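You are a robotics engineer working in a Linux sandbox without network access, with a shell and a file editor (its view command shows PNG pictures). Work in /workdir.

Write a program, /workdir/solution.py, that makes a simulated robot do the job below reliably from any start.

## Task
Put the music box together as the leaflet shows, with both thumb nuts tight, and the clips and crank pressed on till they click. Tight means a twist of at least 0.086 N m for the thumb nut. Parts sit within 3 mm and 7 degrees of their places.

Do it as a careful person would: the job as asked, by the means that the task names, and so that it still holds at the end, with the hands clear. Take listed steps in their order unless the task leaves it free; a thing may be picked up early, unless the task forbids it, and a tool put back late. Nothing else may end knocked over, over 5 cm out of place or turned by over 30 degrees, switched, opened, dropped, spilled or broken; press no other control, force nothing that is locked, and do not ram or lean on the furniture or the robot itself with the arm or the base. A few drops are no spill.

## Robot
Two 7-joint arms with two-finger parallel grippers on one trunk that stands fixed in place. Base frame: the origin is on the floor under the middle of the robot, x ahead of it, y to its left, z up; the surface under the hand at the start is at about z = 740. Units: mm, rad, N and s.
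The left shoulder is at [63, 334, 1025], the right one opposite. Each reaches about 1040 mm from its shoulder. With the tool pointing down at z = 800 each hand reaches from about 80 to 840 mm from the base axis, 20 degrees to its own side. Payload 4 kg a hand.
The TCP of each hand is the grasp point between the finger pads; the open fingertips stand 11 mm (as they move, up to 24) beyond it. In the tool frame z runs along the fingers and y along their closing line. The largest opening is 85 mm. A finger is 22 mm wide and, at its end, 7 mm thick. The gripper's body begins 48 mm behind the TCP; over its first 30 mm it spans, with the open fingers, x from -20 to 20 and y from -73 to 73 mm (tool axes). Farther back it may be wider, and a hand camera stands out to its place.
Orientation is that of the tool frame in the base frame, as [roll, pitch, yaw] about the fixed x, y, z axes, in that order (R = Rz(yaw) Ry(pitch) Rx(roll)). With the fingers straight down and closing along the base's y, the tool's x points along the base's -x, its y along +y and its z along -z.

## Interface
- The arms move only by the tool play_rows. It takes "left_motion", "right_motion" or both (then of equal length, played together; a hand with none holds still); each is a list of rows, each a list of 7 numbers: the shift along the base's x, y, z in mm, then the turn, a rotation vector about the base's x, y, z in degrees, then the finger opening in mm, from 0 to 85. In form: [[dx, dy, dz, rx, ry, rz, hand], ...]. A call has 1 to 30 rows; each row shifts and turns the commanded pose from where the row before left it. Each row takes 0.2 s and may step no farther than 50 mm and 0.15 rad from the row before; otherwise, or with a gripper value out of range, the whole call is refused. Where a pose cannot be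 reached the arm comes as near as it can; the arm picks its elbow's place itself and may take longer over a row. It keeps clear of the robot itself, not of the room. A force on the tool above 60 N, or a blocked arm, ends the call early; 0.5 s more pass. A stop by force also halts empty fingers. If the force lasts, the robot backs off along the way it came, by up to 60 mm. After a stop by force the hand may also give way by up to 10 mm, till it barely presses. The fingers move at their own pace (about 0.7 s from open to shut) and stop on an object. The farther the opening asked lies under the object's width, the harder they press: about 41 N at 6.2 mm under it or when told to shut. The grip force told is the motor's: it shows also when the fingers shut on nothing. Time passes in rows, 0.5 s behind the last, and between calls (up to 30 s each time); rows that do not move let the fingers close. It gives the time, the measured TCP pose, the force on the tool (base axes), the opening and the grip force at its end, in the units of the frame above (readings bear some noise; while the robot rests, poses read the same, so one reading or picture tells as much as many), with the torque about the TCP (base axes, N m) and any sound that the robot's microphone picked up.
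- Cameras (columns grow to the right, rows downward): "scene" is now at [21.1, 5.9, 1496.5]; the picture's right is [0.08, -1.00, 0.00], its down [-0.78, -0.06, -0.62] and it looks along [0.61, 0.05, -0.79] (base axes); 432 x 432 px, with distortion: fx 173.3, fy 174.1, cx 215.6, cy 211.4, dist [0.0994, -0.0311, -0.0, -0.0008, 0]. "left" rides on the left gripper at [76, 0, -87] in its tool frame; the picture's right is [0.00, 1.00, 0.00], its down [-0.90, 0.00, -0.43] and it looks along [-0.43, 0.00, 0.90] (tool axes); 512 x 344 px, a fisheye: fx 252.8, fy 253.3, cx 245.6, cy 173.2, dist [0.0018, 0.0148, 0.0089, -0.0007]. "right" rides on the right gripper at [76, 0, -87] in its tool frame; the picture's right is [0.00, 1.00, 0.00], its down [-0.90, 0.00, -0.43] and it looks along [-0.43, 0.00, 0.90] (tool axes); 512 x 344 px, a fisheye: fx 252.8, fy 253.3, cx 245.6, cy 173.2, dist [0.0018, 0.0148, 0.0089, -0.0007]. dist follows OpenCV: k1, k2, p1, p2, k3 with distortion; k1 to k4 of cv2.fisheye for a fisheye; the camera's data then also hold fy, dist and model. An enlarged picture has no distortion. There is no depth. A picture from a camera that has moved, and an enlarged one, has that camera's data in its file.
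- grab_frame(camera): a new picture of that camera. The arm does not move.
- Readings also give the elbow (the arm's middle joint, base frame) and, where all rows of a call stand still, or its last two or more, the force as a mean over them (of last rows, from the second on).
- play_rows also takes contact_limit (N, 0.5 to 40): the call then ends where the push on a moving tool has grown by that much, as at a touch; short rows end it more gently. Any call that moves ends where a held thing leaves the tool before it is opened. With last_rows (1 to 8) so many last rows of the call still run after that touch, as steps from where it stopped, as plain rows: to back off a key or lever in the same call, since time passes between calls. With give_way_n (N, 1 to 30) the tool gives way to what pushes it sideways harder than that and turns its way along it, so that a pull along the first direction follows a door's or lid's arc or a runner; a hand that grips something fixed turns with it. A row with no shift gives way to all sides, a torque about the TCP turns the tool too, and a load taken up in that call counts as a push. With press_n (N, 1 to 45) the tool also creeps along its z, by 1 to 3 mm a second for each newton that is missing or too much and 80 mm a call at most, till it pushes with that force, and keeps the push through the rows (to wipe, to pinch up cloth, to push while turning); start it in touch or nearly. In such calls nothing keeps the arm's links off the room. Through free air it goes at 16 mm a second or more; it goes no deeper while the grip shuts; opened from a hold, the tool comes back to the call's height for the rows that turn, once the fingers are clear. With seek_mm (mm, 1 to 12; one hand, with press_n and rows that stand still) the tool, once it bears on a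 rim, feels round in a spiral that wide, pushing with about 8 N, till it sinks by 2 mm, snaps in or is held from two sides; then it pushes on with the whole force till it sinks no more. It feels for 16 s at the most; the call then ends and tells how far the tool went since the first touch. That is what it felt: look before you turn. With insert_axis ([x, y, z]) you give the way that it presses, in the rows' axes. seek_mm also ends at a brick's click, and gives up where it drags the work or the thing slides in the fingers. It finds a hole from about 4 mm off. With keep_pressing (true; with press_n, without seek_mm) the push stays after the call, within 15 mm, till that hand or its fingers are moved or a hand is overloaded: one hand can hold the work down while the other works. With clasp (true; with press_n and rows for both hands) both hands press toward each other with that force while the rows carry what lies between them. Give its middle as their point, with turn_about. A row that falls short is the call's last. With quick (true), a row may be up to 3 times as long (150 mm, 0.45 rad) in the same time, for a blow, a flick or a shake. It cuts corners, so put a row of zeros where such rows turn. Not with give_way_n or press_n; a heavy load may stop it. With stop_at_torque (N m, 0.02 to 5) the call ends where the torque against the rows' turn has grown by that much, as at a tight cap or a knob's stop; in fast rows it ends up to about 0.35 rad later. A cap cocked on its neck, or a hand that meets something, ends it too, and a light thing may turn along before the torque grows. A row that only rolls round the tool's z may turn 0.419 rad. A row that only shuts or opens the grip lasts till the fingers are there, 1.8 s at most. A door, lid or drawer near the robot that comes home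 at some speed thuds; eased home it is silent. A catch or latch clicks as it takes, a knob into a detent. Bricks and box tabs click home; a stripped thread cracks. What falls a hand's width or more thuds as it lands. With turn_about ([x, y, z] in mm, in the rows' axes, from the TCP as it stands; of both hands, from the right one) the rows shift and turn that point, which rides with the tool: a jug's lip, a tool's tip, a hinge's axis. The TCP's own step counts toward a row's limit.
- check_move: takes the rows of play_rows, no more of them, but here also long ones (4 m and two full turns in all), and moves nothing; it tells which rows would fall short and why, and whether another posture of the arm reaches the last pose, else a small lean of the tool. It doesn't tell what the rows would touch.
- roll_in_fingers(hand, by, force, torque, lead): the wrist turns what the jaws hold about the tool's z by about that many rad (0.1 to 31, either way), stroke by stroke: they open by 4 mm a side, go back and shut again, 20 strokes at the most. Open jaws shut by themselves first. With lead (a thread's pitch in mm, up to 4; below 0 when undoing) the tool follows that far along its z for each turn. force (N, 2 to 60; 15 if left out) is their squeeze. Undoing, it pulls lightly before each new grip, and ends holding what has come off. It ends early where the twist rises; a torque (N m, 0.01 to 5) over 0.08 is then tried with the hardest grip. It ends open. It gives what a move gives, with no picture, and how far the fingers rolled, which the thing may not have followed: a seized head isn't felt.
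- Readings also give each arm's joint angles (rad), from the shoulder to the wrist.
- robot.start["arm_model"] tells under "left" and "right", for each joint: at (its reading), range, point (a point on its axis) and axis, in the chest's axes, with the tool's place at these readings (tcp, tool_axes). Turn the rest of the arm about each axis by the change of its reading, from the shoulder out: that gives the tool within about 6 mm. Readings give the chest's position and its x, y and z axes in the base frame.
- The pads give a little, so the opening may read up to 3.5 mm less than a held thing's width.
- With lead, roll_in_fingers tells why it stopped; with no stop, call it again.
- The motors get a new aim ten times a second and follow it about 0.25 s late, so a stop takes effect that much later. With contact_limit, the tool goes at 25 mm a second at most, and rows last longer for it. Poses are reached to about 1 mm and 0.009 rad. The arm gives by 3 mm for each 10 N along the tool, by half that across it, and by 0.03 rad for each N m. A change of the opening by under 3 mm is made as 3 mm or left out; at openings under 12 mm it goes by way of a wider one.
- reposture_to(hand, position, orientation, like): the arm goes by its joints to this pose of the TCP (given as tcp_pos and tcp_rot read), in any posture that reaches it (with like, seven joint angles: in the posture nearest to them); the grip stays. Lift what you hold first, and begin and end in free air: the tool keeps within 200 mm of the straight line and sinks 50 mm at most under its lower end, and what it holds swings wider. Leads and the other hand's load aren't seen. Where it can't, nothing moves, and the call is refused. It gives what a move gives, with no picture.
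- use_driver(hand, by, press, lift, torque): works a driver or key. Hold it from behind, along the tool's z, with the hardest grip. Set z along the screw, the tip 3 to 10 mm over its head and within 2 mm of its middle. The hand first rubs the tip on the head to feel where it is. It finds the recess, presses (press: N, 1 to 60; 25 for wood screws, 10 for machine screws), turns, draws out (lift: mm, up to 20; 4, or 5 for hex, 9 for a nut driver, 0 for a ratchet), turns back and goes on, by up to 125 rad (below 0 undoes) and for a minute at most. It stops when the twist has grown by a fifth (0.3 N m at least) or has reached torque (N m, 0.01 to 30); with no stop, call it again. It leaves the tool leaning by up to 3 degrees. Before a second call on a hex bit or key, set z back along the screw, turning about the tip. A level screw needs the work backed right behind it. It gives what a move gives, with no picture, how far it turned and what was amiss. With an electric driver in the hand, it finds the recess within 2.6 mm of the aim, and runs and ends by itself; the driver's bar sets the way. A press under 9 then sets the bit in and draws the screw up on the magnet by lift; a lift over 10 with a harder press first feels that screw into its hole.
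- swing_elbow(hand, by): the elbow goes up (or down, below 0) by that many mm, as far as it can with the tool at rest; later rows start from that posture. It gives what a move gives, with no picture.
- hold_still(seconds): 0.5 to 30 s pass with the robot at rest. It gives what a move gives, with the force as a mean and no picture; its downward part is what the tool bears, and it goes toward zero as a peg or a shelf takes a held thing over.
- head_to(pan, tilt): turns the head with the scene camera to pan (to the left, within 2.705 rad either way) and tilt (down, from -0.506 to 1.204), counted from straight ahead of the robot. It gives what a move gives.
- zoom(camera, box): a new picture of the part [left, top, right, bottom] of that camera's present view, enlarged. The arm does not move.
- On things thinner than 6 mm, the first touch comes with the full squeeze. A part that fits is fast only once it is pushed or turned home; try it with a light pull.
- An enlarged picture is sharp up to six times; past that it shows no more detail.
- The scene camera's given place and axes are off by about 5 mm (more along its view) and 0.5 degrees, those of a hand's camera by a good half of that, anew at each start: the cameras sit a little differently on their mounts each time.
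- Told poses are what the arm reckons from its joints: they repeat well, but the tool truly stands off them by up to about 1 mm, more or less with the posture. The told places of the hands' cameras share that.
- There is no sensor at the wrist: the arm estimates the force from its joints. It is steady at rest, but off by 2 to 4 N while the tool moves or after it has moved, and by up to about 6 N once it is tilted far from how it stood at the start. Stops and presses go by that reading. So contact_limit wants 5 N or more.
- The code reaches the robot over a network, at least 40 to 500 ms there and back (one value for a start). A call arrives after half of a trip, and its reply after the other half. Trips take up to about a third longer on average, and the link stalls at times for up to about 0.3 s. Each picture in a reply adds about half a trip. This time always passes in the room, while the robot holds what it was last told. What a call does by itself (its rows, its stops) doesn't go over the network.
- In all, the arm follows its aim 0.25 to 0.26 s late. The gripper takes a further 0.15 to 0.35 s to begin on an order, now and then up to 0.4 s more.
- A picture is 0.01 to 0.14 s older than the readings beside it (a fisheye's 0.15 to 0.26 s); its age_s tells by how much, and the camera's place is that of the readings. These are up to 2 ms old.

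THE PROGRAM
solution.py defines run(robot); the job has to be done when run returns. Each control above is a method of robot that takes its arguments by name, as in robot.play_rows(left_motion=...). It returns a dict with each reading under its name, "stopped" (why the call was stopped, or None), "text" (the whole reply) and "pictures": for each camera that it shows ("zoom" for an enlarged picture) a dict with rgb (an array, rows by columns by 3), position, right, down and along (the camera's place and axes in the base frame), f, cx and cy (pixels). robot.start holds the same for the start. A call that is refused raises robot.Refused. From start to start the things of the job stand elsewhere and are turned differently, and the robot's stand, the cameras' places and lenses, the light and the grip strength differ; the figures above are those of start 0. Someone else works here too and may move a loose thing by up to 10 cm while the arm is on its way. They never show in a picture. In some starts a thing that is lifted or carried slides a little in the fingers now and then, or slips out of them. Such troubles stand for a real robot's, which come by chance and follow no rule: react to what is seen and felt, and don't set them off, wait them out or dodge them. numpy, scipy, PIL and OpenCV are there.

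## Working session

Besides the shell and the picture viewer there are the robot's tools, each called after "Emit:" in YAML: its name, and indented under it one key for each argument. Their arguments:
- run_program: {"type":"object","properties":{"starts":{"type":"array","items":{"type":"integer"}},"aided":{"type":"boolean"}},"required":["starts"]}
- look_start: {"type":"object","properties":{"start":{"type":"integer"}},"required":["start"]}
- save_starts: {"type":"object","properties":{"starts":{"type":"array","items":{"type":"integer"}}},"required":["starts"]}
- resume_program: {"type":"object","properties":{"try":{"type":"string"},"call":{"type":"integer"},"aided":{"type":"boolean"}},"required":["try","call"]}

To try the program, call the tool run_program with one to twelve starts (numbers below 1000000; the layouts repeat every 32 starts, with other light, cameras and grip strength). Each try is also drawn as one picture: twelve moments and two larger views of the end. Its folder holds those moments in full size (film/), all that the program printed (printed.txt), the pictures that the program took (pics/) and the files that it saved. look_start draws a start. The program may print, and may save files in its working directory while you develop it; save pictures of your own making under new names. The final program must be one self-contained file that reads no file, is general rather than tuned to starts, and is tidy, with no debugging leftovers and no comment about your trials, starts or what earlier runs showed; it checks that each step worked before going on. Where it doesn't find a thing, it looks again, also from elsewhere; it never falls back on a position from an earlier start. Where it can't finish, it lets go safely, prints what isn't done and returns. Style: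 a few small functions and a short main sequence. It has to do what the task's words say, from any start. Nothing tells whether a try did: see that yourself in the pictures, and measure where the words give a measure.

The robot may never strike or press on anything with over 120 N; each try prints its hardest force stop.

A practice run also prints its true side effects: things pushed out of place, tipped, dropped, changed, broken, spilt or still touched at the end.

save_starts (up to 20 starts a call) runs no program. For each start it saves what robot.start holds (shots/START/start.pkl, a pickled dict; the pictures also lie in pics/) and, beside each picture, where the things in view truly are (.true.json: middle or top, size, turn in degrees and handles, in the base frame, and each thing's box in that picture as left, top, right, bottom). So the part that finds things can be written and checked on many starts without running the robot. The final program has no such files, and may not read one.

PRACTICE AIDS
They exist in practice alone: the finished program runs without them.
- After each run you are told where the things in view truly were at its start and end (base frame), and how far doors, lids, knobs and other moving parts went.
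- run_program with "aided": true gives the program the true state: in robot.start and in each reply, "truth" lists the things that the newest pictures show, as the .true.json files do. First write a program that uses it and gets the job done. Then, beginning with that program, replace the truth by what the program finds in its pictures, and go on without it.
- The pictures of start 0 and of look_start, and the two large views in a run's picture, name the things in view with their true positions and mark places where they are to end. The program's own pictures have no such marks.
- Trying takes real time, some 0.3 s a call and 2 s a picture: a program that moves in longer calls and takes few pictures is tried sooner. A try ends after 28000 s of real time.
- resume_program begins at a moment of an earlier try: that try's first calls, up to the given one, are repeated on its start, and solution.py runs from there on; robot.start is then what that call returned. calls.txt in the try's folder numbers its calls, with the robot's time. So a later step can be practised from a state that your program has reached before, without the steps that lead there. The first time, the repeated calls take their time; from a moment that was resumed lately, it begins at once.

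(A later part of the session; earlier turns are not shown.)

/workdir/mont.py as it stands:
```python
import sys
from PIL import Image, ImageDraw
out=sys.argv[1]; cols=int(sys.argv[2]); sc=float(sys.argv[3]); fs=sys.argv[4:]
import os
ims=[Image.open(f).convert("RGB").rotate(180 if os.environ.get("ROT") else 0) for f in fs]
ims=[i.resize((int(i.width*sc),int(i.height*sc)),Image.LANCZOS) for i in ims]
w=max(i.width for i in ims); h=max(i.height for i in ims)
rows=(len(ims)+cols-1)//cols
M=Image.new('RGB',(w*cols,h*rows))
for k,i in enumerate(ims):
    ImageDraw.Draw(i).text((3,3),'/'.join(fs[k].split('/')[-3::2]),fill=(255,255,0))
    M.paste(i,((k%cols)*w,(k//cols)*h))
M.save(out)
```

```bash
cd /workdir && grep -nE "=====|TROUBLE|PLAN" runs/032_start59/log.txt | cut -c1-190; rm -f v/a.png; python3 mont.py v/a.png 1 0.8 runs/032_start59/film.png
```

```text
1:===== find_board t 0.0
7:===== align left t 13.3
13:===== align right t 37.5
20:===== locate pin cylinder t 52.9
28:===== locate steel comb t 76.7
35:===== locate comb block t 98.0
39:===== locate trinket drawer t 110.1
45:===== locate clear cover t 127.5
51:===== locate flywheel t 154.9
55:===== locate crank t 161.7
59:===== locate thumb nut t 173.4
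68:===== locate bearing clip t 201.6
75:===== fill pin cylinder t 222.2
76:PLAN pin cylinder cost 0.67 left w31.4 last=True from [ 55. 301.  24.] tilts 14 15 end [18. -6. 70.] cpu 1
105:===== fill bearing clip t 281.9
106:PLAN bearing clip cost 2.91 left w33.4 last=True from [-145.   64.    6.] tilts 33 60 end [17. 49. 71.] cpu 26
114:TROUBLE the fingers missed the bearing clip
128:PLAN bearing clip cost 3.34 left w33.4 last=True from [-145.   -3.    6.] tilts 31 60 end [18. 48. 71.] cpu 23
168:===== fill bearing clip t 448.3
169:PLAN bearing clip cost 4.93 left w33.4 last=False from [-25. 377.   6.] tilts 4 0 end [-120.  322.    6.] cpu 12
179:TROUBLE the left arm was stopped in row 10 (left hand): the held thing left the tool; the commanded pose is now the measured one
191:PLAN bearing clip cost 4.96 left w33.4 last=False from [-78. 343.   5.] tilts 7 0 end [-120.  322.    6.] cpu 12
211:PLAN bearing clip cost 2.84 right w33.4 last=True from [-119.  315.    5.] tilts 54 45 end [ 18. -61.  71.] cpu 12
255:TROUBLE the bearing clip is not in its seat
263:PLAN bearing clip cost 0.57 right w33.4 last=True from [ 18. -71.  76.] tilts 2 15 end [ 18. -61.  71.] cpu 0
336:===== fill flywheel t 826.2
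337:PLAN flywheel cost 0.05 left w22.0 last=True from [-165.  -36.   19.] tilts 0 0 end [-26.  69.  46.] cpu 2
367:===== fill comb block t 896.6
368:PLAN comb block cost 6.56 right w70 last=False from [145.  -0.   4.] tilts 15 15 end [-136.  106.   12.] cpu 17
382:TROUBLE the right arm was stopped in row 2 (right hand): the arm was blocked (hand on something outside); the commanded pose is now the measured one
388:TROUBLE the right arm was stopped in row 2 (right hand): the force on the tool passed its limit at 63 N (the readings are from after the stop); the commanded pose is now the measured one
394:TROUBLE the right arm was stopped in row 2 (right hand): the arm was blocked (hand on something outside); the commanded pose is now the measured one
399:TROUBLE the right arm was stopped in row 2 (right hand): the force on the tool passed its limit at 74 N (the readings are from after the stop); the commanded pose is now the measured one
405:TROUBLE the right arm does not get there
411:TROUBLE the right arm does not get there
427:TROUBLE the case is not to be seen
431:TROUBLE the case is not to be seen
438:TROUBLE the case is not to be seen
442:TROUBLE the case is not to be seen
449:TROUBLE the case is not to be seen
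453:TROUBLE the case is not to be seen
460:TROUBLE the case is not to be seen
464:TROUBLE the case is not to be seen
471:TROUBLE the case is not to be seen
475:TROUBLE the case is not to be seen
```

View /workdir/v/a.png

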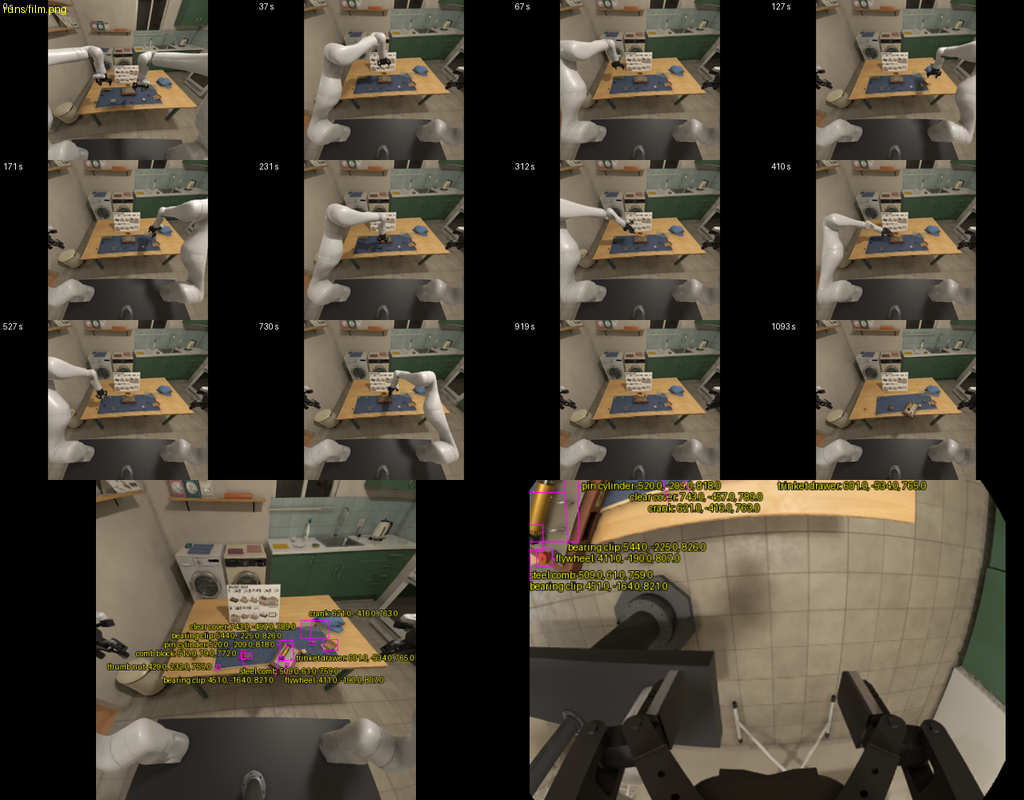

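```bash
cd /workdir && cat src/70_skills.py
```

```text
# ---------------------------------------------------------------- taking and carrying

HOVER = 45
GIVE = 0.15     # how far the arm gives for each newton
PITCH = 1.0     # of the studs' thread
TIGHT = 0.18    # N m, with a margin over what the task asks for


@dataclass(eq=False)
class Hold:
    """A part in a hand."""
    arm: Arm
    part: Part
    grasp: np.ndarray   # the tool's pose in the part's frame
    width: float
    fast: bool = False  # whether the part needs no more than to sit in its seat

    def load(self):
        cloud = self.part.kind.shape.cloud
        return apply(inv(self.grasp), cloud[::len(cloud) // 400 + 1])

    def holds(self):
        """Whether the part is still between the fingers; notes where that puts it."""
        self.part.pose = self.arm.pose @ inv(self.grasp)
        return self.arm.read('finger_gap') > 2 and self.arm.read('grip_force') > 10


def look(bench):
    """Measures how the held part sits in the fingers."""
    hold, kind = bench.hold, bench.hold.part.kind
    if not hold.holds():
        raise Trouble(f'the {kind.name} is not in the fingers')
    view, = behind([hold.arm.picture(hold.part.middle, kind.shape.radius + 4)], bench.screens(1, hold.part))
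    pose, score = in_hand(kind, inv(hold.grasp), view.within(view.tool))
    if score < 0.5:
        raise Trouble(f'the {kind.name} sits badly in the fingers')
    hold.grasp = inv(pose)


def grip(bench, part, arm, grasp, width):
    """Comes down on a part, looks once more and shuts the fingers on it."""
    kind, terrain, tool = part.kind, Terrain(bench.things(part)), part.pose @ grasp
    play = min((7, 5, PLAY), key=lambda play: min(terrain.crowding(raised(tool, [1]), width, play)[0], 10 * play) - play / 100)
    bench.travel(arm, backed(tool, HOVER), width + 2 * play)
    views = behind([arm.picture(part.middle, kind.shape.radius + 8)], bench.screens(-2, part))
    pose, score = match(kind.shape, part.pose, views, (2, 2, 2, 2, 2, 0.8), fine=0.5)
    if score < 0.55 and (not bench.doubt(part) or score < 0.35):
        raise Trouble(f'the {kind.name} is no longer where it was')
    part.pose, part.measured = kind.like(pose, part.pose), False
    arm.glide(backed(part.pose @ grasp, 30))
    if arm.feel(part.pose @ grasp) > 3:
        raise Trouble(f'the fingers do not get down round the {kind.name}')
    arm.set_gap(0)
    if abs(arm.read('finger_gap') - width) > 4:
        arm.set_gap(max(width, arm.read('finger_gap')) + 2 * PLAY)
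        raise Trouble(f'the fingers missed the {kind.name}')
    bench.hold = Hold(arm, part, inv(part.pose) @ arm.pose, width)


def lift(arm):
    arm.feel(backed(arm.pose, 30), 15)


def pick_up(bench):
    """Lifts the gripped part, aslant if it lies on the table under an overhang, and measures how it is held."""
    hold = bench.hold
    shifts = np.multiply.outer((0, 12, 24) if hold.part.middle[2] < 35 else [0], spins(8)[:, :3, 0]).reshape(-1, 3)
    tools = frame(shifts) @ backed(hold.arm.pose, 30)
    room = Terrain(bench.things(hold.part)).room(tools, np.vstack([*hand_points(hold.width, 0), hold.load()]), 2)
    hold.arm.feel(tools[np.argmax(np.minimum(room, 0))], 15)
    look(bench)


def let_go(bench):
    """Opens the fingers, if they hold something, and lifts them clear."""
    hold, bench.hold = bench.hold, None
    if hold:
        hold.holds()
        hold.arm.set_gap(max(hold.width + 2 * PLAY, hold.arm.read('finger_gap') + 3))
        lift(hold.arm)


def set_down(bench, rest):
    hold = bench.hold
    bench.travel(hold.arm, raised(rest, 30) @ hold.grasp)
    with suppress(Trouble):
        look(bench)
        hold.arm.glide(raised(rest, 20) @ hold.grasp)
    hold.arm.feel(raised(rest, -2) @ hold.grasp)
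    let_go(bench)


def unload(bench):
    """Sets the held part down on a free place, or takes note that it has fallen."""
    hold, arm, part = bench.hold, bench.hold.arm, bench.hold.part
    terrain = Terrain(bench.things(part))
    if hold.holds():
        rests = (rests_for(part.kind, terrain, part.pose)[:, None] @ part.kind.twins).reshape(-1, 4, 4)
        tools, bench.offered = raised(rests, 3) @ hold.grasp, None
        cost = np.minimum(terrain.effort(arm, tools, hold.width), 10 + arm.strain(tools) + tools[:, 2, 2])
        set_down(bench, rests[np.argmin(cost)])
    else:
        bench.hold, part.pose = None, raised(part.pose, -terrain.room(part.pose, part.kind.shape.cloud, 0))


def draw_out(bench, part):
    """Draws a part, under the shut fingertips, away from what hems it in. If even that can't be, it is sought anew."""
    terrain, cloud = Terrain(bench.things(part)), apply(part.pose, part.kind.shape.cloud)
    ways, level = 35 * spins(16)[:, :3, 0], min(terrain.room(frame(), cloud, 0), 0)
    blocked = sum(terrain.room(frame(share * ways), cloud, 0) < level - 2 for share in (0.3, 0.6, 1))
    room = sum(np.minimum(terrain.room(frame(ways), cloud, margin), 0) for margin in (12, 26, 40))
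    way = ways[np.argmax(room - 300 * blocked - norm((part.middle + ways + 120 * X) * (1, 0.3, 0)) / 3)]
    top = cloud[np.argmax(cloud[:, 2] - norm(cloud - part.middle - way / 20) / 4)]
    arm, tools = bench.nearest_arm(top), touches(top, -Z)
    cost = sum(terrain.effort(arm, frame(shift) @ tools, 0, 0) for shift in (O, way))
    if cost.min() == np.inf:
        return bench.lose(part)
    bench.travel(arm, raised(tools[np.argmin(cost)], 12))
    arm.feel(raised(arm.pose, -15))
    arm.press(-Z, 8, way)
    part.pose = frame(way) @ part.pose


def recover(bench):
    """Gets the hands empty and off the work after a step has gone wrong."""
    for arm in bench.busy:
        lift(arm)
    if bench.hold:
        unload(bench)
    if any(part.measured for part in bench.parts):
        bench.find_case()


# ---------------------------------------------------------------- fitting

@dataclass(eq=False)
class Seat:
    """Where on the case a part belongs."""
    kind: Kind
    pose: np.ndarray
    inward: np.ndarray      # the way that the part goes in
    depth: float            # how far out it first meets its seat
    short: float            # how far out the hand that brings it leaves off
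    fasten: object          # what does the rest
    button: tuple = None    # the point of the part that is pushed on
    asides: tuple = ()      # how far aside further tries are aimed, if it is not to feel round for its way in
    sights: tuple = ()      # points of the case to look at as well, where the seat alone does not show how it stands
    spins: tuple = (0,)     # by how many degrees it may be turned about its z
    slack: float = 2.2      # by how much it may seem to stop short, or go too far, when it is in
    limits: tuple = (0.5, 4.5, 6)   # the least score, the most mm aside and degrees askew with which it looks home

    def out(self, distance):
        return frame(np.multiply.outer(distance, -self.inward))

    def goals(self, distance):
        return self.out(distance) @ self.pose @ turn(Z, self.spins)

    def unfit(self, grasps):
        """The cost of grasps for this seat: a nut has to lie on the tool's axis and stand out of the fingers."""
        if self.kind is not NUT:
            return 0
        middle = inv(grasps)[..., :3, 3]
        return (beyond(norm(middle[..., :2]), 0, 2.2) + beyond(norm(grasps[..., :2, 2]), 0, 0.09)
                + beyond(tip_of(22) - middle[..., 2], 5, 7.2))

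    def costs(self, bench, terrain):
        """How hard it is to bring the part in, for each goal, arm and grasp."""
        cost = np.mean([[efforts(bench.arms, terrain, self.kind, bench.case @ goal) for goal in self.goals(distance)]
                        for distance in (self.short, self.depth + 12)], 0).min(1) + self.unfit(grasps_of(self.kind)[0])
        cost[:, [arm.outward * self.inward[1] > 0 for arm in bench.arms]] = np.inf
        return cost + (np.array(self.spins)[:, None, None] / 40) ** 2


@contextmanager
def steadied(bench, worker):
    """Meanwhile the other hand holds the case down, by the clip on its own side."""
    arm, = (arm for arm in bench.arms if arm is not worker)
    terrain = Terrain([*bench.things(), (HAND, worker.pose)])
    tools = touches(apply(bench.case, np.array([*POSTS[arm.outward < 0], 85.5])), -Z)
    tools = tools[arm.outward * tools[:, 1, 2] < -0.45]
    tool = tools[np.argmin(terrain.effort(arm, raised(tools, 8), 0, 0))]
    arm.set_gap(0)
    bench.fixtures.append((HAND, tool))
    try:
        arm.glide(*route(arm, terrain, raised(tool, 8)))
        arm.feel(raised(tool, -3))
        arm.press(-Z, 40)
        arm.press(-Z, 40, GIVE * (arm.base[:3, :3] @ arm.read('force')) * (1, 1, 0), keep_pressing=True)
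        yield
    finally:
        bench.fixtures.pop()
        arm.glide(raised(arm.pose, 30), pace=8)
        arm.glide(frame((0, 150 * arm.outward, 80)) @ arm.pose)
        arm.go_home()


def line_up(bench, seat, end):
    """Brings the held part by sight to 3 mm before its seat, on its way to a pose on the case."""
    hold, arm = bench.hold, bench.hold.arm
    look(bench)
    if seat.unfit(hold.grasp) == np.inf:
        raise Trouble(f'the {seat.kind.name} has slid in the fingers')
    sights = [(end[:3, 3], 110), *((np.array(point), 45) for point in seat.sights)]
    case = bench.sight_case([arm.picture(apply(bench.case, point), radius) for point, radius in sights])
    start = case @ seat.out(seat.depth - seat.short + 3) @ end @ hold.grasp
    if norm((start - arm.pose)[:3, 3]) > 20:
        bench.travel(arm, seat.out(9) @ start)
    arm.glide(start, pace=8)


def feel_in(bench, seat):
    """Feels the lined-up part into its seat, or draws it back again; tells whether it is in."""
    hold, arm = bench.hold, bench.hold.arm
    start, inward, way = arm.pose, bench.case[:3, :3] @ seat.inward, seat.depth - seat.short + 3

    def gone():
        return dot((arm.pose - start)[:3, 3], inward)

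    arm.play(frame((way + seat.slack - 1.2) * inward) @ start, pace=2, pause=2, contact_limit=7)
    for force in (10, 14):
        if gone() < way - seat.slack and hold.holds() and not seat.asides:
            arm.press(inward, force, seek_mm=2.5)
        elif 7 < gone() < way - seat.slack:
            arm.feel(frame((way - gone()) * inward) @ arm.pose, force)
    inside = hold.holds() and gone() > way - seat.slack and norm(np.cross((arm.pose - start)[:3, 3], inward)) < 5.5
    if not inside or gone() > way + seat.slack:
        arm.glide(frame(((way if inside else -2) - gone()) * inward) @ arm.pose, pace=4)
    return inside


def insert(bench, seat, end):
    line_up(bench, seat, end)
    for aside in (O, *(seat.asides or (O, O))):
        line_up(bench, seat, frame(aside) @ end)
        if feel_in(bench, seat):
            return
    raise Trouble(f'the {seat.kind.name} does not go in')


def bear_on(arm, inward, forces):
    """Presses harder and harder till something clicks, and eases off. The last newtons come from the arm's own give."""
    for force in itertools.takewhile(lambda _: not arm.link.clicked, forces):
        arm.press(inward, min(force, 45))
        if force > 45 and not arm.link.clicked:
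            arm.play(frame(2 * GIVE * (force - 45) * inward) @ arm.pose, pace=0.5, pause=3)
    arm.press(inward, 4)


def push(bench, seat, hold, forces):
    """Pushes on a part with the shut fingers."""
    arm, inward, terrain = hold.arm, bench.case[:3, :3] @ seat.inward, Terrain(bench.things())
    here, home = (apply(pose, np.array(seat.button)) for pose in (hold.part.pose, bench.case @ seat.pose))
    tools, out = touches(home, inward), max(dot(home - here, inward), 2.5)
    cost = sum(terrain.effort(arm, frame(-(out + gap) * inward) @ tools, 0, 0) for gap in (5, 10))
    tool = tools[np.argmin(cost + apart(tools, arm.pose) / 150)]
    bench.travel(arm, frame(-(out + 10) * inward) @ tool)
    if arm.feel(frame(6 * inward) @ tool) > 2.5:
        bear_on(arm, inward, forces)
    arm.glide(frame(-20 * inward) @ arm.pose, pace=6)


def leave(bench, seat, hold):
    """For parts that their weight keeps in place."""
    if not bench.hold:
        bench.offered = None
        raise Trouble(f'the {seat.kind.name} does not sit right')
    let_go(bench)


def push_on(bench, seat, hold):
    """Lets a part go and pushes it on with the fingertips till it clicks."""
    let_go(bench)
    if not bench.link.clicked:
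        push(bench, seat, hold, (20, 33, 45, 52))


def press_on(bench, seat, hold):
    """The same, after a first try in the grip, with less force than would make the fingers slide."""
    if bench.hold:
        bear_on(hold.arm, bench.case[:3, :3] @ seat.inward, (16, 24))
    push_on(bench, seat, hold)


def slide_home(bench, seat, hold):
    forces = [12] if bench.hold else [25]
    let_go(bench)
    push(bench, seat, hold, forces)


def screw_down(bench, seat, hold):
    """Turns a nut down its stud till it is tight, after backing it off if this is not the first go."""
    def tighten():
        stops = (roll(by=20, lead=PITCH, torque=TIGHT)['stopped'] for _ in range(3))
        return 'torque' in next(filter(None, stops), '')

    roll = partial(bench.link.call, 'roll_in_fingers', hand=hold.arm.name)
    if not bench.hold:
        grip(bench, hold.part, hold.arm, hold.grasp, hold.width)
        roll(by=-8, lead=-PITCH, force=40)
    hold.fast = tighten() and tighten()     # the twist reads unsteadily, so one stop alone may come early
    let_go(bench)


def sits_home(bench, seat, hold):
    """Looks, from a second side if in doubt, whether a part is all the way in its seat."""
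    arm, part, kind, cloud = hold.arm, hold.part, seat.kind, apply(seat.pose, seat.kind.shape.cloud)
    point, (least, aside, askew) = apply(bench.case, cloud[~CASE.contains(cloud)].mean(0)), seat.limits
    for doubt in (np.full(3, 2), 2 + np.abs(seat.inward) * seat.depth / 3):
        views = bench.hand_pictures(point, max(kind.shape.radius + 14, 55), part, arm)
        case = bench.sight_case([*views, arm.picture(apply(bench.case, 45 * Z), 130)])
        home = kind.like(case @ seat.pose, part.pose)
        pose, score = match(kind.shape, home, behind(views, bench.screens(-1, part)), (3, 3, 3, *doubt), fine=0.5)
        part.pose = kind.like(pose, home) if score > least else home
        shift = (part.pose - home)[:3, 3] @ case[:3, :3]
        out = -dot(shift, seat.inward) if score > least and norm(np.cross(shift, seat.inward)) < aside else np.inf
        if out < 2.5 and apart(part.pose, home) < askew:
            return True
        bench.poor_eyes.append(views[0].eye)
    if out > seat.depth - 2:
        bench.offered = None
        raise Trouble(f'the {kind.name} is not in its seat')
    return False


def secure(bench, seat, hold, end=None):
    """Puts a part in, if it is still held, and fastens it; the case is held down against a push from the side."""
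    with nullcontext() if seat.inward[2] else steadied(bench, hold.arm):
        bench.link.clicked = False
        if bench.hold:
            insert(bench, seat, end)
        seat.fasten(bench, seat, hold)


def mount(bench, seat, end):
    """Brings the held part to a pose on the case, and fastens it."""
    hold, arm = bench.hold, bench.hold.arm
    bench.travel(arm, raised(bench.case @ end, 105 - apply(end, seat.kind.shape.cloud)[:, 2].min()) @ hold.grasp)
    bench.offered, bench.link.clicked, hold.fast = hold, False, seat.kind not in (CLIP, CRANK, NUT)
    look(bench)
    bench.sight_case([arm.picture(apply(bench.case, end[:3, 3]), 150)])
    bench.travel(arm, bench.case @ seat.out(seat.depth - seat.short + 12) @ end @ hold.grasp)
    secure(bench, seat, hold, end)


def finish(bench, seat):
    """Works on the part in a seat till it is heard or seen to be home."""
    hold = bench.offered
    for tries in itertools.count():
        home = bench.link.clicked or sits_home(bench, seat, hold)
        if tries == 2 or bench.link.clicked or home and hold.fast:
            break
        bench.clear()
        secure(bench, seat, hold)
    if not home:
        raise Stuck(f'the {seat.kind.name} does not go home')
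    if not bench.link.clicked and not hold.fast:
        print(f'The {seat.kind.name} looks home, but has given no sign that it is fast.')
    bench.offered, hold.part.pose, hold.part.measured, hold.part.fitted = None, bench.case @ seat.pose, True, True
    return hold


def choose(bench, seat):
    """The loose part that lies on the case or else is easiest to bring to a seat, and its next move."""
    loose, options = [part for part in bench.parts if part.kind is seat.kind and not part.fitted], []
    if not loose:
        raise Trouble(f'the {seat.kind.name} is nowhere to be seen')
    for part in [part for part in loose if part.middle[2] > 40] or loose:
        terrain, goals = Terrain(bench.things(part)), bench.case @ seat.goals(seat.short)
        options.append((part, plan(bench.arms, terrain, seat.kind, part.pose, goals, seat.costs(bench, terrain))))
    part, move = min(options, key=lambda option: option[1].cost)
    if move.cost == np.inf:
        if bench.doubt(part):
            draw_out(bench, part)
        raise Trouble(f'no hand can get at the {seat.kind.name} as it lies')
    return part, move


def fill(bench, seat):
    """Takes a part to a seat, by way of rests if it has to be turned over or change hands, and mounts it."""
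    for _ in range(7):
        if bench.offered:
            return finish(bench, seat)
        bench.locate(seat.kind)
        part, move = choose(bench, seat)
        grip(bench, part, move.arm, move.grasp, move.width)
        pick_up(bench)
        if move.last:
            mount(bench, seat, inv(bench.case) @ move.end)
        else:
            set_down(bench, move.end)
    raise Trouble(f'the {seat.kind.name} does not come to lie well')


# ---------------------------------------------------------------- the job

SEATS = [   # in the leaflet's order
    Seat(CYLINDER, frame((18, -6, 70)), -Z, 10, 0, leave, slack=7),
    *(Seat(CLIP, frame((*post, 68.5)), -Z, 7.5, 2.5, press_on, button=(0, 0, 17),
           asides=tuple(np.outer((-1, 1, 0, -2, 2, 0), 0.6 * X)), limits=(0.5, 2, 6)) for post in POSTS),
    Seat(FLYWHEEL, frame((*BUSH, 46)), -Z, 16, 0, leave),
    Seat(BLOCK, frame((-34, -8, 56)), -Z, 36, 0, leave, limits=(0.5, 4.5, 3)),
    Seat(COMB, frame((-34, -8, 66)), -Z, 16, 5, leave, limits=(0.5, 4.5, 3)),
    *(Seat(NUT, frame((*stud, 79.5)), -Z, 10, 6, screw_down) for stud in STUDS),
    Seat(DRAWER, frame((-68, 0, 10.4)), X, 66, 31, slide_home, button=(-18.2, 0, 12),
         asides=tuple(1.1 * side for side in (-Y, Z, -Z, Y, Z - Y, -Z - Y, Z + Y, Y - Z)),
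         sights=((-55, 95, 42), (-55, -95, 42))),
    Seat(CRANK, frame((18, -112.5, 69.7), np.column_stack([-Z, X, -Y])), Y, 12.5, 2.5, push_on, button=(0, 0, 17.2),
         asides=tuple(-1.5 * turn(Y, (30, -30, 90, -90, 150, -150))[:, :3, 2]), spins=(0, -15, 15, -30, 30)),
    Seat(COVER, frame(39 * Z), -Z, 50, 0, leave, slack=4, limits=(0.7, 4.5, 1.6))]


def insist(bench, step, *arguments):
    """Does a step; after a mishap it frees the hands and begins that step again."""
    mishap, bench.poor_eyes, bench.doubts = None, [], []
    for _ in range(10):
        try:
            if mishap:
                print(f'Trying again: {mishap}.')
                recover(bench)
            return step(bench, *arguments)
        except Stuck:
            raise
        except Trouble as trouble:
            mishap = trouble
    raise mishap


def survey(bench):
    """Finds the kit, and measures where each of its parts lies."""
    insist(bench, Bench.find_board)
    bench.sort_out(bench.head_pictures(), 0.53)
    for arm in bench.arms:
        insist(bench, Bench.align, arm)
    for kind in KIT:
        insist(bench, Bench.locate, kind)


def press_again(bench, done):
    """After something has popped off: presses on what has clicked before, and strikes off what has left its seat."""
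    bench.link.popped = False
    for seat in [seat for seat in done if seat.kind in (CLIP, CRANK)]:
        try:
            sits_home(bench, seat, done[seat])
            bench.clear()
            secure(bench, seat, done[seat])
        except Trouble:
            part = done.pop(seat).part
            part.fitted = part.measured = False


def run(robot):
    bench, done = Bench(robot), {}
    try:
        survey(bench)
        while seat := next((seat for seat in SEATS if seat not in done), None):
            done[seat] = insist(bench, fill, seat)
            if bench.link.popped:
                press_again(bench, done)
        print('The music box is put together.')
    except Trouble as trouble:
        print(f'Stopped: {trouble}. Not fitted: {", ".join(seat.kind.name for seat in SEATS if seat not in done)}.')
        with suppress(Trouble):
            recover(bench)
    with suppress(Trouble):
        let_go(bench)
        bench.clear()
```

```bash
cd /workdir && sed -n 367,428p runs/032_start59/log.txt | cut -c1-230; cat src/50_planning.py
```

```text
===== fill comb block t 896.6
PLAN comb block cost 6.56 right w70 last=False from [145.  -0.   4.] tilts 15 15 end [-136.  106.   12.] cpu 17
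376 l repo n1 d[0 0 0] -> [-281.61  598.07  290.53] F[ 1.  -1.1 -0.5] g85.3/0 dj0.06  
377 r play n28 d[ 457.8   551.6  -232.09] -> [136.21  -1.03  59.11] F[ 0.  -1.   1.4] g0.0/29 dj0.06  
378 r play n3 d[0. 0. 0.] -> [136.48  -1.45  59.81] F[ 0.6 -0.8  1.6] g84.0/0 dj0.05  
  d99 match block 0.94 at [145.07   0.2    3.46] moved [-0.19  0.66 -0.61] [-0.66  0.4  -0.08]
380 r play n2 d[ -0.29   2.98 -16.84] -> [135.92   2.1   41.91] F[ 0.4 -0.9 -0.4] g84.0/0 dj0.06  
381 r play n14 d[  0.55  -0.26 -28.94] -> [136.51   1.96  13.41] F[ 0.5 -0.5  1.7] g84.0/0 dj0.07 {'contact_limit': 7} 
382 r play n3 d[0. 0. 0.] -> [136.08   1.59  13.91] F[ 0.9 -1.7  1.7] g70.0/36 dj0.07  
383 r play n14 d[-0.02 -0.16 30.  ] -> [136.42   2.16  43.31] F[ 0.4 -0.6 -2.3] g70.0/36 dj0.08 {'contact_limit': 15} 
  d100 match block 0.92 at [143.83   0.6   32.21] moved [-2.02  0.04 -0.56] [-0.78 -0.4   0.11]
385 r play n22 d[-283.63   80.21    9.61] -> [134.73   0.87 101.61] F[ 1.4 -0.8 -2.9] g70.0/36 dj0.14  
386 r play n10 d[-282.03   81.61  -48.69] -> [-132.69  102.78   67.61] F[10.9 -0.5 14.1] g70.0/36 dj0.19  
387 r play n2 d[ -8.33  -1.99 -14.69] -> [-132.79  102.89   66.71] F[15.5 -2.8 30. ] g70.0/36 dj0.18  
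388 r play n2 d[ -8.23  -2.09 -13.79] -> [-134.02  103.88   64.71] F[ 1.4 -1.  -1.2] g70.0/36 dj0.16  {'stopped': 'stopped in row 2 (right hand): the arm was blocked (hand on something outsi', 'stops so far': 1}
TROUBLE the right arm was stopped in row 2 (right hand): the arm was blocked (hand on something outside); the commanded pose is now the measured one
389 r play n15 d[-0.87  0.79 29.98] -> [-134.55  105.01   93.61] F[ 0.9 -1.2 -3.3] g70.0/35 dj0.16 {'contact_limit': 15} {'stops so far': 1}
390 r play n10 d[  14.15 -217.41  -39.8 ] -> [-138.43 -104.7    63.31] F[-6.8  7.8 16.8] g70.0/36 dj0.62  {'stops so far': 1}
391 r play n2 d[ 3.85 -7.91 -9.5 ] -> [-138.16 -105.22   62.71] F[-17.6  15.9  33.5] g70.0/36 dj0.61  {'stops so far': 1}
392 r play n2 d[ 3.55 -7.41 -8.9 ] -> [-137.92 -106.04   61.81] F[-22.3  22.5  48.3] g70.4/35 dj0.61  {'stops so far': 1}
393 r play n2 d[ 3.25 -6.61 -8.  ] -> [-138.9  -105.77   61.81] F[-2.9  0.3 -0.5] g70.0/36 dj0.61  {'stopped': 'stopped in row 2 (right hand): the force on the tool passed its limit at 63', 'stops so far': '2, the hardest at 63 N'
TROUBLE the right arm was stopped in row 2 (right hand): the force on the tool passed its limit at 63 N (the readings are from after the stop); the commanded pose is now the measured one
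394 r play n14 d[ 2.46  0.2  29.9 ] -> [-134.76 -105.25   90.71] F[ 1.   2.9 -5.8] g70.0/36 dj0.63 {'contact_limit': 15} {'stops so far': '2, the hardest at 63 N'}
395 r play n21 d[ -5.68   4.68 -36.29] -> [-133.69  -99.81   63.91] F[ 7.1 -1.1  9.9] g70.0/36 dj0.42  {'stops so far': '2, the hardest at 63 N'}
396 r play n2 d[-6.38 -0.82 -9.49] -> [-133.49  -99.83   63.71] F[13.6 -1.2 24.6] g70.0/36 dj0.42  {'stops so far': '2, the hardest at 63 N'}
397 r play n2 d[-6.58 -0.82 -9.29] -> [-133.68  -99.71   63.71] F[20.9 -1.2 37.9] g70.0/36 dj0.42  {'stops so far': '2, the hardest at 63 N'}
398 r play n2 d[-6.38 -0.92 -9.29] -> [-133.7   -98.51   64.11] F[ 0.2  1.4 -1.9] g70.0/35 dj0.42  {'stopped': 'stopped in row 2 (right hand): the arm was blocked (hand on something outsi', 'stops so far': '3, the hardest at 63 N'
TROUBLE the right arm was stopped in row 2 (right hand): the arm was blocked (hand on something outside); the commanded pose is now the measured one
399 r play n14 d[ 1.15  1.13 29.96] -> [-132.74  -99.08   94.01] F[-0.2 -1.  -2.7] g70.0/36 dj0.43 {'contact_limit': 15} {'stops so far': '3, the hardest at 63 N'}
400 r play n22 d[ -1.12 -13.8  -39.47] -> [-134.12 -107.7    70.31] F[-2.3  3.1 26.9] g70.0/36 dj0.60  {'stops so far': '3, the hardest at 63 N'}
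401 r play n2 d[ -0.32  -5.1  -15.77] -> [-133.91 -107.52   70.51] F[-4.5  7.4 53.1] g70.0/36 dj0.60  {'stops so far': '3, the hardest at 63 N'}
402 r play n2 d[ -0.52  -5.3  -15.97] -> [-132.52 -107.71   70.41] F[ 1.5 -0.1 -2.5] g70.0/36 dj0.60  {'stopped': 'stopped in row 2 (right hand): the force on the tool passed its limit at 74', 'stops so far': '4, the hardest at 74
TROUBLE the right arm was stopped in row 2 (right hand): the force on the tool passed its limit at 74 N (the readings are from after the stop); the commanded pose is now the measured one
403 r play n15 d[ 2.71  0.34 29.88] -> [-130.23 -107.87   99.71] F[-0.1 -0.9 -4.9] g70.0/36 dj0.62 {'contact_limit': 15} {'stops so far': '4, the hardest at 74 N'}
404 r play n5 d[ -5.03  -5.37 -44.53] -> [-133.24 -112.37   61.01] F[ 4.  -0.7  8.9] g70.0/35 dj0.56  {'stops so far': '4, the hardest at 74 N'}
405 r play n2 d[-2.33 -0.67 -5.83] -> [-132.94 -112.49   60.71] F[ 6.2 -0.5 18.3] g70.0/36 dj0.56  {'stops so far': '4, the hardest at 74 N'}
406 r play n2 d[-2.63 -0.57 -5.53] -> [-133.03 -112.29   60.81] F[ 8.3  0.1 26.7] g70.0/36 dj0.56  {'stops so far': '4, the hardest at 74 N'}
407 r play n2 d[-2.53 -0.77 -5.63] -> [-133.44 -112.36   61.11] F[ 9.8  1.4 36.7] g70.0/36 dj0.56  {'stops so far': '4, the hardest at 74 N'}
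TROUBLE the right arm does not get there
408 r play n15 d[ 2.79 -0.07 29.87] -> [-140.36 -113.99   67.81] F[-0.4  0.9 -4.3] g70.0/36 dj0.58 {'contact_limit': 15} {'stops so far': '4, the hardest at 74 N'}
409 r play n20 d[ -0.66  13.69 -13.5 ] -> [-134.27 -100.98   63.01] F[ 7.2 -1.8 11.5] g70.0/36 dj0.47  {'stops so far': '4, the hardest at 74 N'}
410 r play n2 d[-5.86  0.29 -8.7 ] -> [-133.96 -100.9    62.61] F[13.2 -3.1 24. ] g70.0/36 dj0.47  {'stops so far': '4, the hardest at 74 N'}
411 r play n2 d[-6.16  0.19 -8.3 ] -> [-134.48 -101.16   63.11] F[20.1 -3.4 38. ] g70.0/36 dj0.47  {'stops so far': '4, the hardest at 74 N'}
412 r play n2 d[-5.66  0.49 -8.8 ] -> [-134.57 -101.06   63.01] F[26.9 -5.2 51. ] g70.0/36 dj0.47  {'stops so far': '4, the hardest at 74 N'}
TROUBLE the right arm does not get there
413 r play n15 d[ 1.27  1.26 29.95] -> [-149.86  -97.31   64.61] F[ 8.9 -0.1  6.6] g70.0/35 dj0.47 {'contact_limit': 15} {'stops so far': '4, the hardest at 74 N'}
414 r play n21 d[  0.37 196.89 -10.58] -> [-142.63   98.14   47.31] F[ 0.6 -0.5 -1.7] g70.0/36 dj0.59  {'stops so far': '4, the hardest at 74 N'}
415 r play n2 d[6.37 1.39 6.72] -> [-135.95   99.1    54.41] F[ 0.1 -1.5 -3.8] g70.0/36 dj0.59  {'stops so far': '4, the hardest at 74 N'}
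  d101 match block 0.93 at [-135.82  107.42   50.  ] moved [-0.31  1.23  6.69] [-2.88  0.57 -0.89]
417 r play n2 d[  0.24  -1.43 -17.48] -> [-136.16   97.51   36.81] F[ 0.1 -1.3 -1.4] g70.0/36 dj0.70  {'stops so far': '4, the hardest at 74 N'}
418 r play n11 d[  0.34   0.17 -21.88] -> [-135.84   97.68   31.11] F[ 0.1 -0.7 -0.9] g70.0/35 dj0.71 {'contact_limit': 7} {'stopped': 'stopped in row 6 (right hand): the force on the tool changed by as much as ', 'stops so far': 
419 r play n9 d[  0.04  -0.03 -16.18] -> [-135.92   97.99   31.11] F[ 0.6 -0.6 -1.4] g70.0/36 dj0.71 {'contact_limit': 7} {'stopped': 'stopped in row 4 (right hand): the force on the tool changed by as much as ', 'stops so far': '
420 r play n3 d[0. 0. 0.] -> [-135.62   98.07   31.31] F[1.7 0.1 0.2] g77.5/0 dj0.71  {'stops so far': '4, the hardest at 74 N'}
421 r play n15 d[-1.7  -0.22 29.95] -> [-137.04   97.87   61.11] F[ 0.9 -0.4 -1.3] g77.5/0 dj0.67 {'contact_limit': 15} {'stops so far': '4, the hardest at 74 N'}
422 r play n11 d[ 21.82 -59.86 230.37] -> [-120.04   36.58  291.71] F[ 0.  -0.5  0.4] g77.5/0 dj0.40  {'stops so far': '4, the hardest at 74 N'}
423 r play n3 d[0. 0. 0.] -> [-120.04   36.58  291.61] F[-0.1 -0.5  0.4] g85.3/0 dj0.40  {'stops so far': '4, the hardest at 74 N'}
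425 r play n6 d[80.58  1.65 25.87] -> [-39.35  32.21 316.71] F[-0.9 -1.6 -0.5] g85.3/0 dj0.38  {'stops so far': '4, the hardest at 74 N'}
  d102 match case 0.06 at [ 0.82  0.   42.46] moved [-0.06  0.59 -0.04] [0.01 0.02 0.04]
  d103 match case 0.19 at [23.74 47.4  41.1 ] moved [22.86 47.98 -1.4 ] [-0.04 -0.22  2.64]
  d104 match case 0.23 at [173.36 -61.26  41.46] moved [172.48 -60.67  -1.04] [-0.41  0.08  2.52]
TROUBLE the case is not to be seen
  d105 match case 0.06 at [ 0.82  0.   42.46] moved [-0.06  0.59 -0.04] [0.01 0.02 0.04]
# ---------------------------------------------------------------- planning

PLAY = 3.5      # room between each open finger and the part
DETOUR = 1.5    # the cost of setting a part down on its way


class Terrain:
    """How high things stand over each square millimetre of the table."""
    CORNER, SIZE = np.array([-350, -650]), np.array([800, 1300])

    def __init__(self, things):
        top = np.full(self.SIZE, -8, np.float32)
        points = np.vstack([apply(pose, shape.cloud) for shape, pose in things])
        np.maximum.at(top, self.cells(points), points[:, 2])
        self.tops = {0: cv2.morphologyEx(top, cv2.MORPH_CLOSE, np.ones((9, 9)))}

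    def cells(self, points):
        return tuple(np.moveaxis(np.clip(points[..., :2] - self.CORNER + 0.5, 0, self.SIZE - 1).astype(int), -1, 0))

    def room(self, poses, points, margin):
        """For each pose, the least height of some points over what stands within a margin of them."""
        if poses.ndim > 2 and len(poses) > 200:
            return np.concatenate([self.room(half, points, margin) for half in np.array_split(poses, 2)])
        if margin not in self.tops:
            self.tops[margin] = cv2.dilate(self.tops[0], cv2.getStructuringElement(cv2.MORPH_ELLIPSE, (2 * margin + 1,) * 2))
        points = apply(poses, points)
        return (points[..., 2] - self.tops[margin][self.cells(points)]).min(-1)

    def crowding(self, tools, width, play):
        """How near the hand, open by some play round a width, comes to things on its way down to poses; endless if it hits."""
        cost = np.zeros(len(tools))
        for points, margin, least in zip(hand_points(width, play), (1, 4, 12), (0.8, 2, 8)):
            left = cost < np.inf
            cost[left] += 0.5 * beyond(self.room(tools[left], points, margin), 3 * least, least)
            cost[left] += 0.3 * (self.room(tools[left], points, 2 * margin + 2) < 0)
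        return cost

    def effort(self, arm, tools, width, play=PLAY):
        """How hard it is for an arm to come down to tool poses; endless where it can't."""
        cost = beyond(between(-tools[..., :3, 2], Z), 0, 68) + 1.5 * beyond(np.abs(tools[..., 2, 1]), 0, 0.75)
        for height in (0, 50):
            cost[cost < np.inf] += arm.strain(raised(tools[cost < np.inf], height)) / 2
        cost[cost < np.inf] += self.crowding(tools[cost < np.inf], width, play)
        return cost


@cache
def grasps_of(kind):
    """The ways to hold a kind of part: the tool's poses in its frame, the widths, and how poorly each one holds."""
    found, cloud = [], Shape(kind.shape.solids, 1.2).cloud
    choices = range(0, 360, 15), range(-9, 10, 3), (-2.5, -1, 1, 3, 5, 7.5, 11, 15)
    pitch, aside, deep = np.array(list(itertools.product(*choices))).T
    for middle, line, width in ((np.array(m), line, w) for m, lines, w in kind.pinches for line in lines):
        pinch, tip = frame(middle) @ tipping(Y, line), tip_of(width)
        tools = turn(Y, pitch) @ frame(np.outer(aside, X) + np.outer(deep - tip, Z))
        points = apply(inv(pinch), cloud)
        *faces, proud = (apply(inv(tools), points[chosen][::chosen.sum() // 300 + 1]) for chosen in (
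            *(np.abs(points[:, 1] - side * width / 2) < 0.5 for side in (1, -1)), np.abs(points[:, 1]) > width / 2 + 0.8))
        free = ~((np.abs(proud[..., 0]) < 12.5) & (proud[..., 2] < tip + 1.5)).any(1)
        depths = [np.where(np.abs(face[free, :, 0]) < 10, tip - face[free, :, 2], 0) for face in faces]
        held = np.array([(np.abs(depth - 19) < 18).sum(1) for depth in depths])
        share = (held / held.max(1, keepdims=True, initial=1)).min(0)
        cost = 2.2 * beyond(share, 1, 0.1) + 1.5 * beyond(depths[0].max(1), 17, 0) + 0.03 * np.abs(aside[free])
        found += [(pinch @ tool, width, c) for tool, c in zip(tools[free], cost) if c < np.inf]
    return tuple(map(np.array, zip(*found)))


def efforts(arms, terrain, kind, pose, chosen=True):
    """The effort of holding a part at a pose: for each of its twins, each arm and each of the chosen grasps."""
    grasps, widths, _ = grasps_of(kind)
    cost = np.full((len(kind.twins), len(arms), len(grasps)), np.inf)
    for (i, arm), width in itertools.product(enumerate(arms), set(widths)):
        these = chosen & (widths == width)
        cost[:, i, these] = terrain.effort(arm, (pose @ kind.twins)[:, None] @ grasps[these], width)
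    return cost


def rests_for(kind, terrain, pose):
    """Poses in which a part can be set down, on the freest places along the mat: as it usually lies, or as it does now."""
    room = np.minimum(cv2.distanceTransform(np.uint8(np.abs(terrain.tops[0]) < 1), cv2.DIST_L2, 5), kind.shape.radius + 50)
    cells = np.argwhere(room > 0.8 * kind.shape.radius + 8)
    places, room = cells + terrain.CORNER, room[tuple(cells.T)]
    places = {tuple(places[np.argmax(room - norm(places - (-120, y)) / 3)]) for y in range(-280, 281, 140)}
    poses, usual = [], between((pose @ kind.twins)[:, None, 2, :3], np.array(kind.rests)).min() < 25
    for up in kind.rests if usual else [*kind.rests, pose[2, :3]]:
        upright = kind.axis is not None and abs(dot(kind.axis, up)) > 0.99
        poses += [frame((*place, 0)) @ spin @ resting(kind.shape, up) for place in places for spin in spins(1 if upright else 8)]
    return np.array(poses)


@dataclass
class Move:
    """A way to take a part somewhere."""
    cost: float
    arm: Arm
    grasp: np.ndarray   # the tool's pose in the part's frame
    width: float
    end: np.ndarray     # the part's pose at the end
    last: bool          # whether that is its goal


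def plan(arms, terrain, kind, start, goals, onward):
    """The best next move of a part, given the cost of bringing it to each goal with each arm and grasp.

    Where no grasp serves both ends well, the part first goes to a rest, to be taken anew by either hand.
    """
    grasps, widths, poorness = grasps_of(kind)
    start = raised(start, np.clip(-terrain.room(start, kind.shape.cloud, 0), 0, 2))
    ends, taking = list(goals), efforts(arms, terrain, kind, start) + poorness
    if taking.min() + onward.min() + DETOUR < (taking + onward.min(0)).min():
        useful = (np.minimum(taking.min(0), onward.min(0)).min(0) < np.inf) | (RANDOM.random(len(grasps)) < 0.15)
        rests = list(rests_for(kind, terrain, start))
        leaving, retaking = (np.array([efforts(arms, terrain, kind, raised(rest, drop), useful).min(0) for rest in rests])
                             for drop in (3, 0))
        ends, leaving = ends + rests, np.minimum(leaving + 1, retaking)
        for _ in range(3):
            from_rests = (retaking + poorness + onward.min(0)).min((1, 2), keepdims=True)
            onward = np.concatenate([onward[:len(goals)], leaving + DETOUR + from_rests])
    cost = taking + onward.min(0)
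    twin, side, index = np.unravel_index(np.argmin(cost), cost.shape)
    arm, grasp, end = arms[side], kind.twins[twin] @ grasps[index], np.argmin(onward[:, side, index])
    poses = ends[end] @ kind.twins
    pose = poses[np.argmin(terrain.effort(arm, raised(poses, 3) @ grasp, widths[index]))]
    return Move(cost.min(), arm, grasp, widths[index], pose, end < len(goals))


def backed(tool, distance):
    """The tool drawn back from a part: as nearly upward as the pads can slide."""
    return frame(distance * unit(Z - tool[2, 1] * tool[:3, 1])) @ tool


def touches(point, direction):
    """Tool poses in which the shut fingers' tips push on a point in a direction."""
    leans = turn(Y, np.arange(-75, 76, 15))
    contacts = np.outer(np.sign(leans[:, 2, 0].round(3)), 6.35 * X) + (tip_of(0) - 4.5) * Z + 4.5 * leans[:, 2, :3]
    return (frame(point) @ tipping(Z, direction) @ spins(12)[:, None] @ leans @ frame(-contacts)).reshape(-1, 4, 4)


def straight(arm, start, end):
    """Poses on the straight line between two, turning the way round that the wrist allows."""
    lean = tipping(start[:3, 2], end[:3, 2])
    roll = np.degrees(angle_about(end[:3, 2], (lean @ start)[:3, 0], end[:3, 0]))
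    twist, ways = np.r_[rotvec(lean), (end - start)[:3, 3]], []
    for angle in (roll, roll - np.copysign(360, roll)):
        shares = np.linspace(0, 1, int(max(norm(twist[3:]) / 34, np.hypot(angle, apart(lean, frame())) / 8)) + 2)
        ways.append(nudged(start, shares[:, None] * twist, start[:3, 3]) @ turn(Z, shares * angle))
    return min(ways, key=lambda way: np.abs(np.unwrap(arm.posture(way)[0][:, 6])).max())


def route(arm, terrain, end, load=()):
    """A way for the hand, and the points of its load, up, across and down to a pose."""
    start, points = arm.pose, np.vstack([*hand_points(round(arm.read('finger_gap'), -1), 3), *load])
    halfway = straight(arm, start, end)
    halfway = halfway[len(halfway) // 2]
    upright = frame(halfway[:3, 3], (tipping(halfway[:3, 2], -Z) @ halfway)[:3, :3])
    options = []
    for stops in ([], [upright], *([frame(back * X) @ pose for pose in poses]
                                   for back in (80, -80, -160) for poses in ([upright], [start, end], [start, upright, end]))):
        poses = [start, *stops, end]
        way = np.concatenate([straight(arm, a, b) for a, b in zip(poses, poses[1:])])
        lift = np.maximum(20 - terrain.room(way, points, 20), 0)
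        steps = np.maximum(np.abs(np.subtract.outer(*[np.arange(len(way))] * 2)) - 2, 0)
        way = raised(way, (lift - 12 * steps).max(1))
        strain = np.minimum(arm.strain(way), 30)
        options.append((strain.max() + strain.mean() + lift.max() / 100 + len(way) / 15, [*way, end]))
    return min(options, key=lambda option: option[0])[1]


def viewpoint(arm, terrain, screens, point, distance, shunned=(), facing=O):
    """A tool pose from which, and from a little to either side of which, the hand's camera sees a point or a face."""
    bearing, slant = np.array(list(itertools.product(range(0, 360, 45), (12, 24, 36)))).T
    cameras = frame(point) @ turn(Z, bearing) @ turn(Y, slant) @ frame(distance * Z)
    tools, eyes = cameras[:, None] @ spins(18) @ turn(X, 172) @ inv(arm.mount), cameras[:, :3, 3]
    around = point + 12 * np.array([X, Y, -X, -Y]) + 6 * Z
    poorness = 3 * np.array([screened(screens, around, eye).mean() for eye in eyes]) + np.abs(slant - 24) / 30
    squarely = unit(eyes - point) @ facing
    poorness += sum(2 * (norm(eyes - eye) < 120) for eye in shunned) - 2 * squarely - 8 * np.abs(squarely)
    cost = sum(terrain.effort(arm, tools @ frame(side * Y + 25 * Z), OPEN, 0) for side in (-STEREO, STEREO))
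    cost += apart(tools, arm.pose) / 200 + poorness[:, None]
    if cost.min() == np.inf:
        raise Trouble('no camera can be brought over the place')
    return tools[np.unravel_index(np.argmin(cost), cost.shape)]
```

```bash
cd /workdir && sed -n 381,388p runs/032_start59/calls.txt; cat > solution.py <<'E'
def run(robot):
    print(robot.start['text'][:1800]); print([k for k in robot.start])
E
```

```text
381 933.3 s play_rows
382 935.2 s play_rows
383 938.8 s play_rows
384 939.1 s zoom
385 941.7 s play_rows
386 945.0 s play_rows
387 946.3 s play_rows
388 947.9 s play_rows
```

Emit:
resume_program:
  try: "032_start59"
  call: 385

```text
start 59: the program ran to its end; ended at 942 s after 0 calls; force stops 0; side effects: music block is still touched; picture: runs/033_start59/film.png
truly, at the start (base frame, mm): pin cylinder middle [684.0, 287.0, 772.0], turned 4.0 degrees; comb block middle [796.0, -8.0, 751.0], turned -97.0 degrees; steel comb middle [508.0, 183.0, 759.0], turned -86.0 degrees; flywheel middle [490.0, -65.0, 767.0], turned -80.0 degrees; trinket drawer middle [571.0, -415.0, 765.0], turned 33.0 degrees; clear cover middle [717.0, -346.0, 789.0], turned -104.0 degrees; bearing clip middle [503.0, 36.0, 754.0], turned -126.0 degrees; bearing clip middle [600.0, 356.0, 754.0], turned -178.0 degrees; thumb nut middle [437.0, 357.0, 755.0], turned -59.0 degrees; thumb nut middle [494.0, 405.0, 750.0], turned 9.0 degrees; crank middle [597.0, -299.0, 763.0], turned -160.0 degrees; music box work board middle [606.0, -21.0, 758.0], turned -86.0 degrees; music box case middle [651.0, -18.0, 789.0], turned -86.0 degrees
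truly, at the end (base frame, mm): pin cylinder middle [672.0, -49.0, 818.0], turned 4.0 degrees; comb block middle [794.0, -9.0, 839.0], turned -97.0 degrees; steel comb middle [508.0, 183.0, 759.0], turned -86.0 degrees; flywheel middle [621.0, 50.0, 813.0], turned -109.0 degrees; trinket drawer middle [572.0, -415.0, 765.0], turned 33.0 degrees; clear cover middle [718.0, -346.0, 789.0], turned -104.0 degrees; bearing clip middle [666.0, 34.0, 825.0], turned 94.0 degrees; bearing clip middle [674.0, -78.0, 825.0], turned 94.0 degrees; thumb nut middle [437.0, 358.0, 755.0], turned -59.0 degrees; thumb nut middle [494.0, 405.0, 750.0], turned 9.0 degrees; crank middle [598.0, -299.0, 763.0], turned -160.0 degrees; music box case middle [652.0, -17.0, 789.0], turned -86.0 degrees; music box leaflet middle [947.0, 9.0, 873.0], turned -88.0 degrees; music box work board middle [606.0, -21.0, 758.0], turned -86.0 degrees
t: 941.7
left_tcp_pos: [329.9, 560.2, 1037.8]
left_tcp_rot: [-3.138, -0.002, 0.0]
left_force: [1.3, -0.8, -1.3]
left_ft_torque: [0.24, 0.25, -0.03]
left_finger_gap: 85.3
left_grip_force: 0.0
left_joint angles: [-0.654, 0.127, 0.063, 1.751, -0.007, 1.262, 0.717]
left_elbow: [99.0, 366.9, 1441.9]
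right_tcp_pos: [786.5, -7.7, 848.7]
right_tcp_rot: [-3.131, -0.265, -0.135]
right_force: [1.4, -0.8, -2.9]
right_ft_torque: [0.35, -0.01, -0.02]
right_finger_gap: 70.0
right_grip_force: 35.5
right_joint angles: [0.473, 1.386, 0.136, 0.035, 0.005, 1.496, -0.595]
right_elbow: [431.1, -145.9, 1100.9]
right hand out of reach, approached as far as the arm can: row 2 (row 2: joint 4 at its end (1 is at the shoulder); short by 12.0 mm and 0.0 rad)
right joints allow a turn about the tool's z of: [2.443, -3.491]
chest position: [-0.1, -0.0, 1024.8]
chest axes: [[1.0, 0.0, -0.0001], [0.0, 1.0, 0.0], [0.0001, 0.0, 1.0]]
head pan, tilt: [0.002, 0.848]
['stopped', 'text', 't', 'left_tcp_pos', 'left_tcp_rot', 'left_force', 'left_ft_torque', 'left_finger_gap', 'left_grip_force', 'left_joint angles', 'left_elbow', 'right_tcp_pos', 'right_tcp_rot', 'right_force', 'right_ft_torque', 'right_finger_gap', 'right_grip_force', 'right_joint angles', 'right_elbow', 'right hand out of reach, approached as far as the arm can', "right joints allow a turn about the tool's z of", 'chest position', 'chest axes', 'head pan, tilt', 'pictures', 'arm_model']
```

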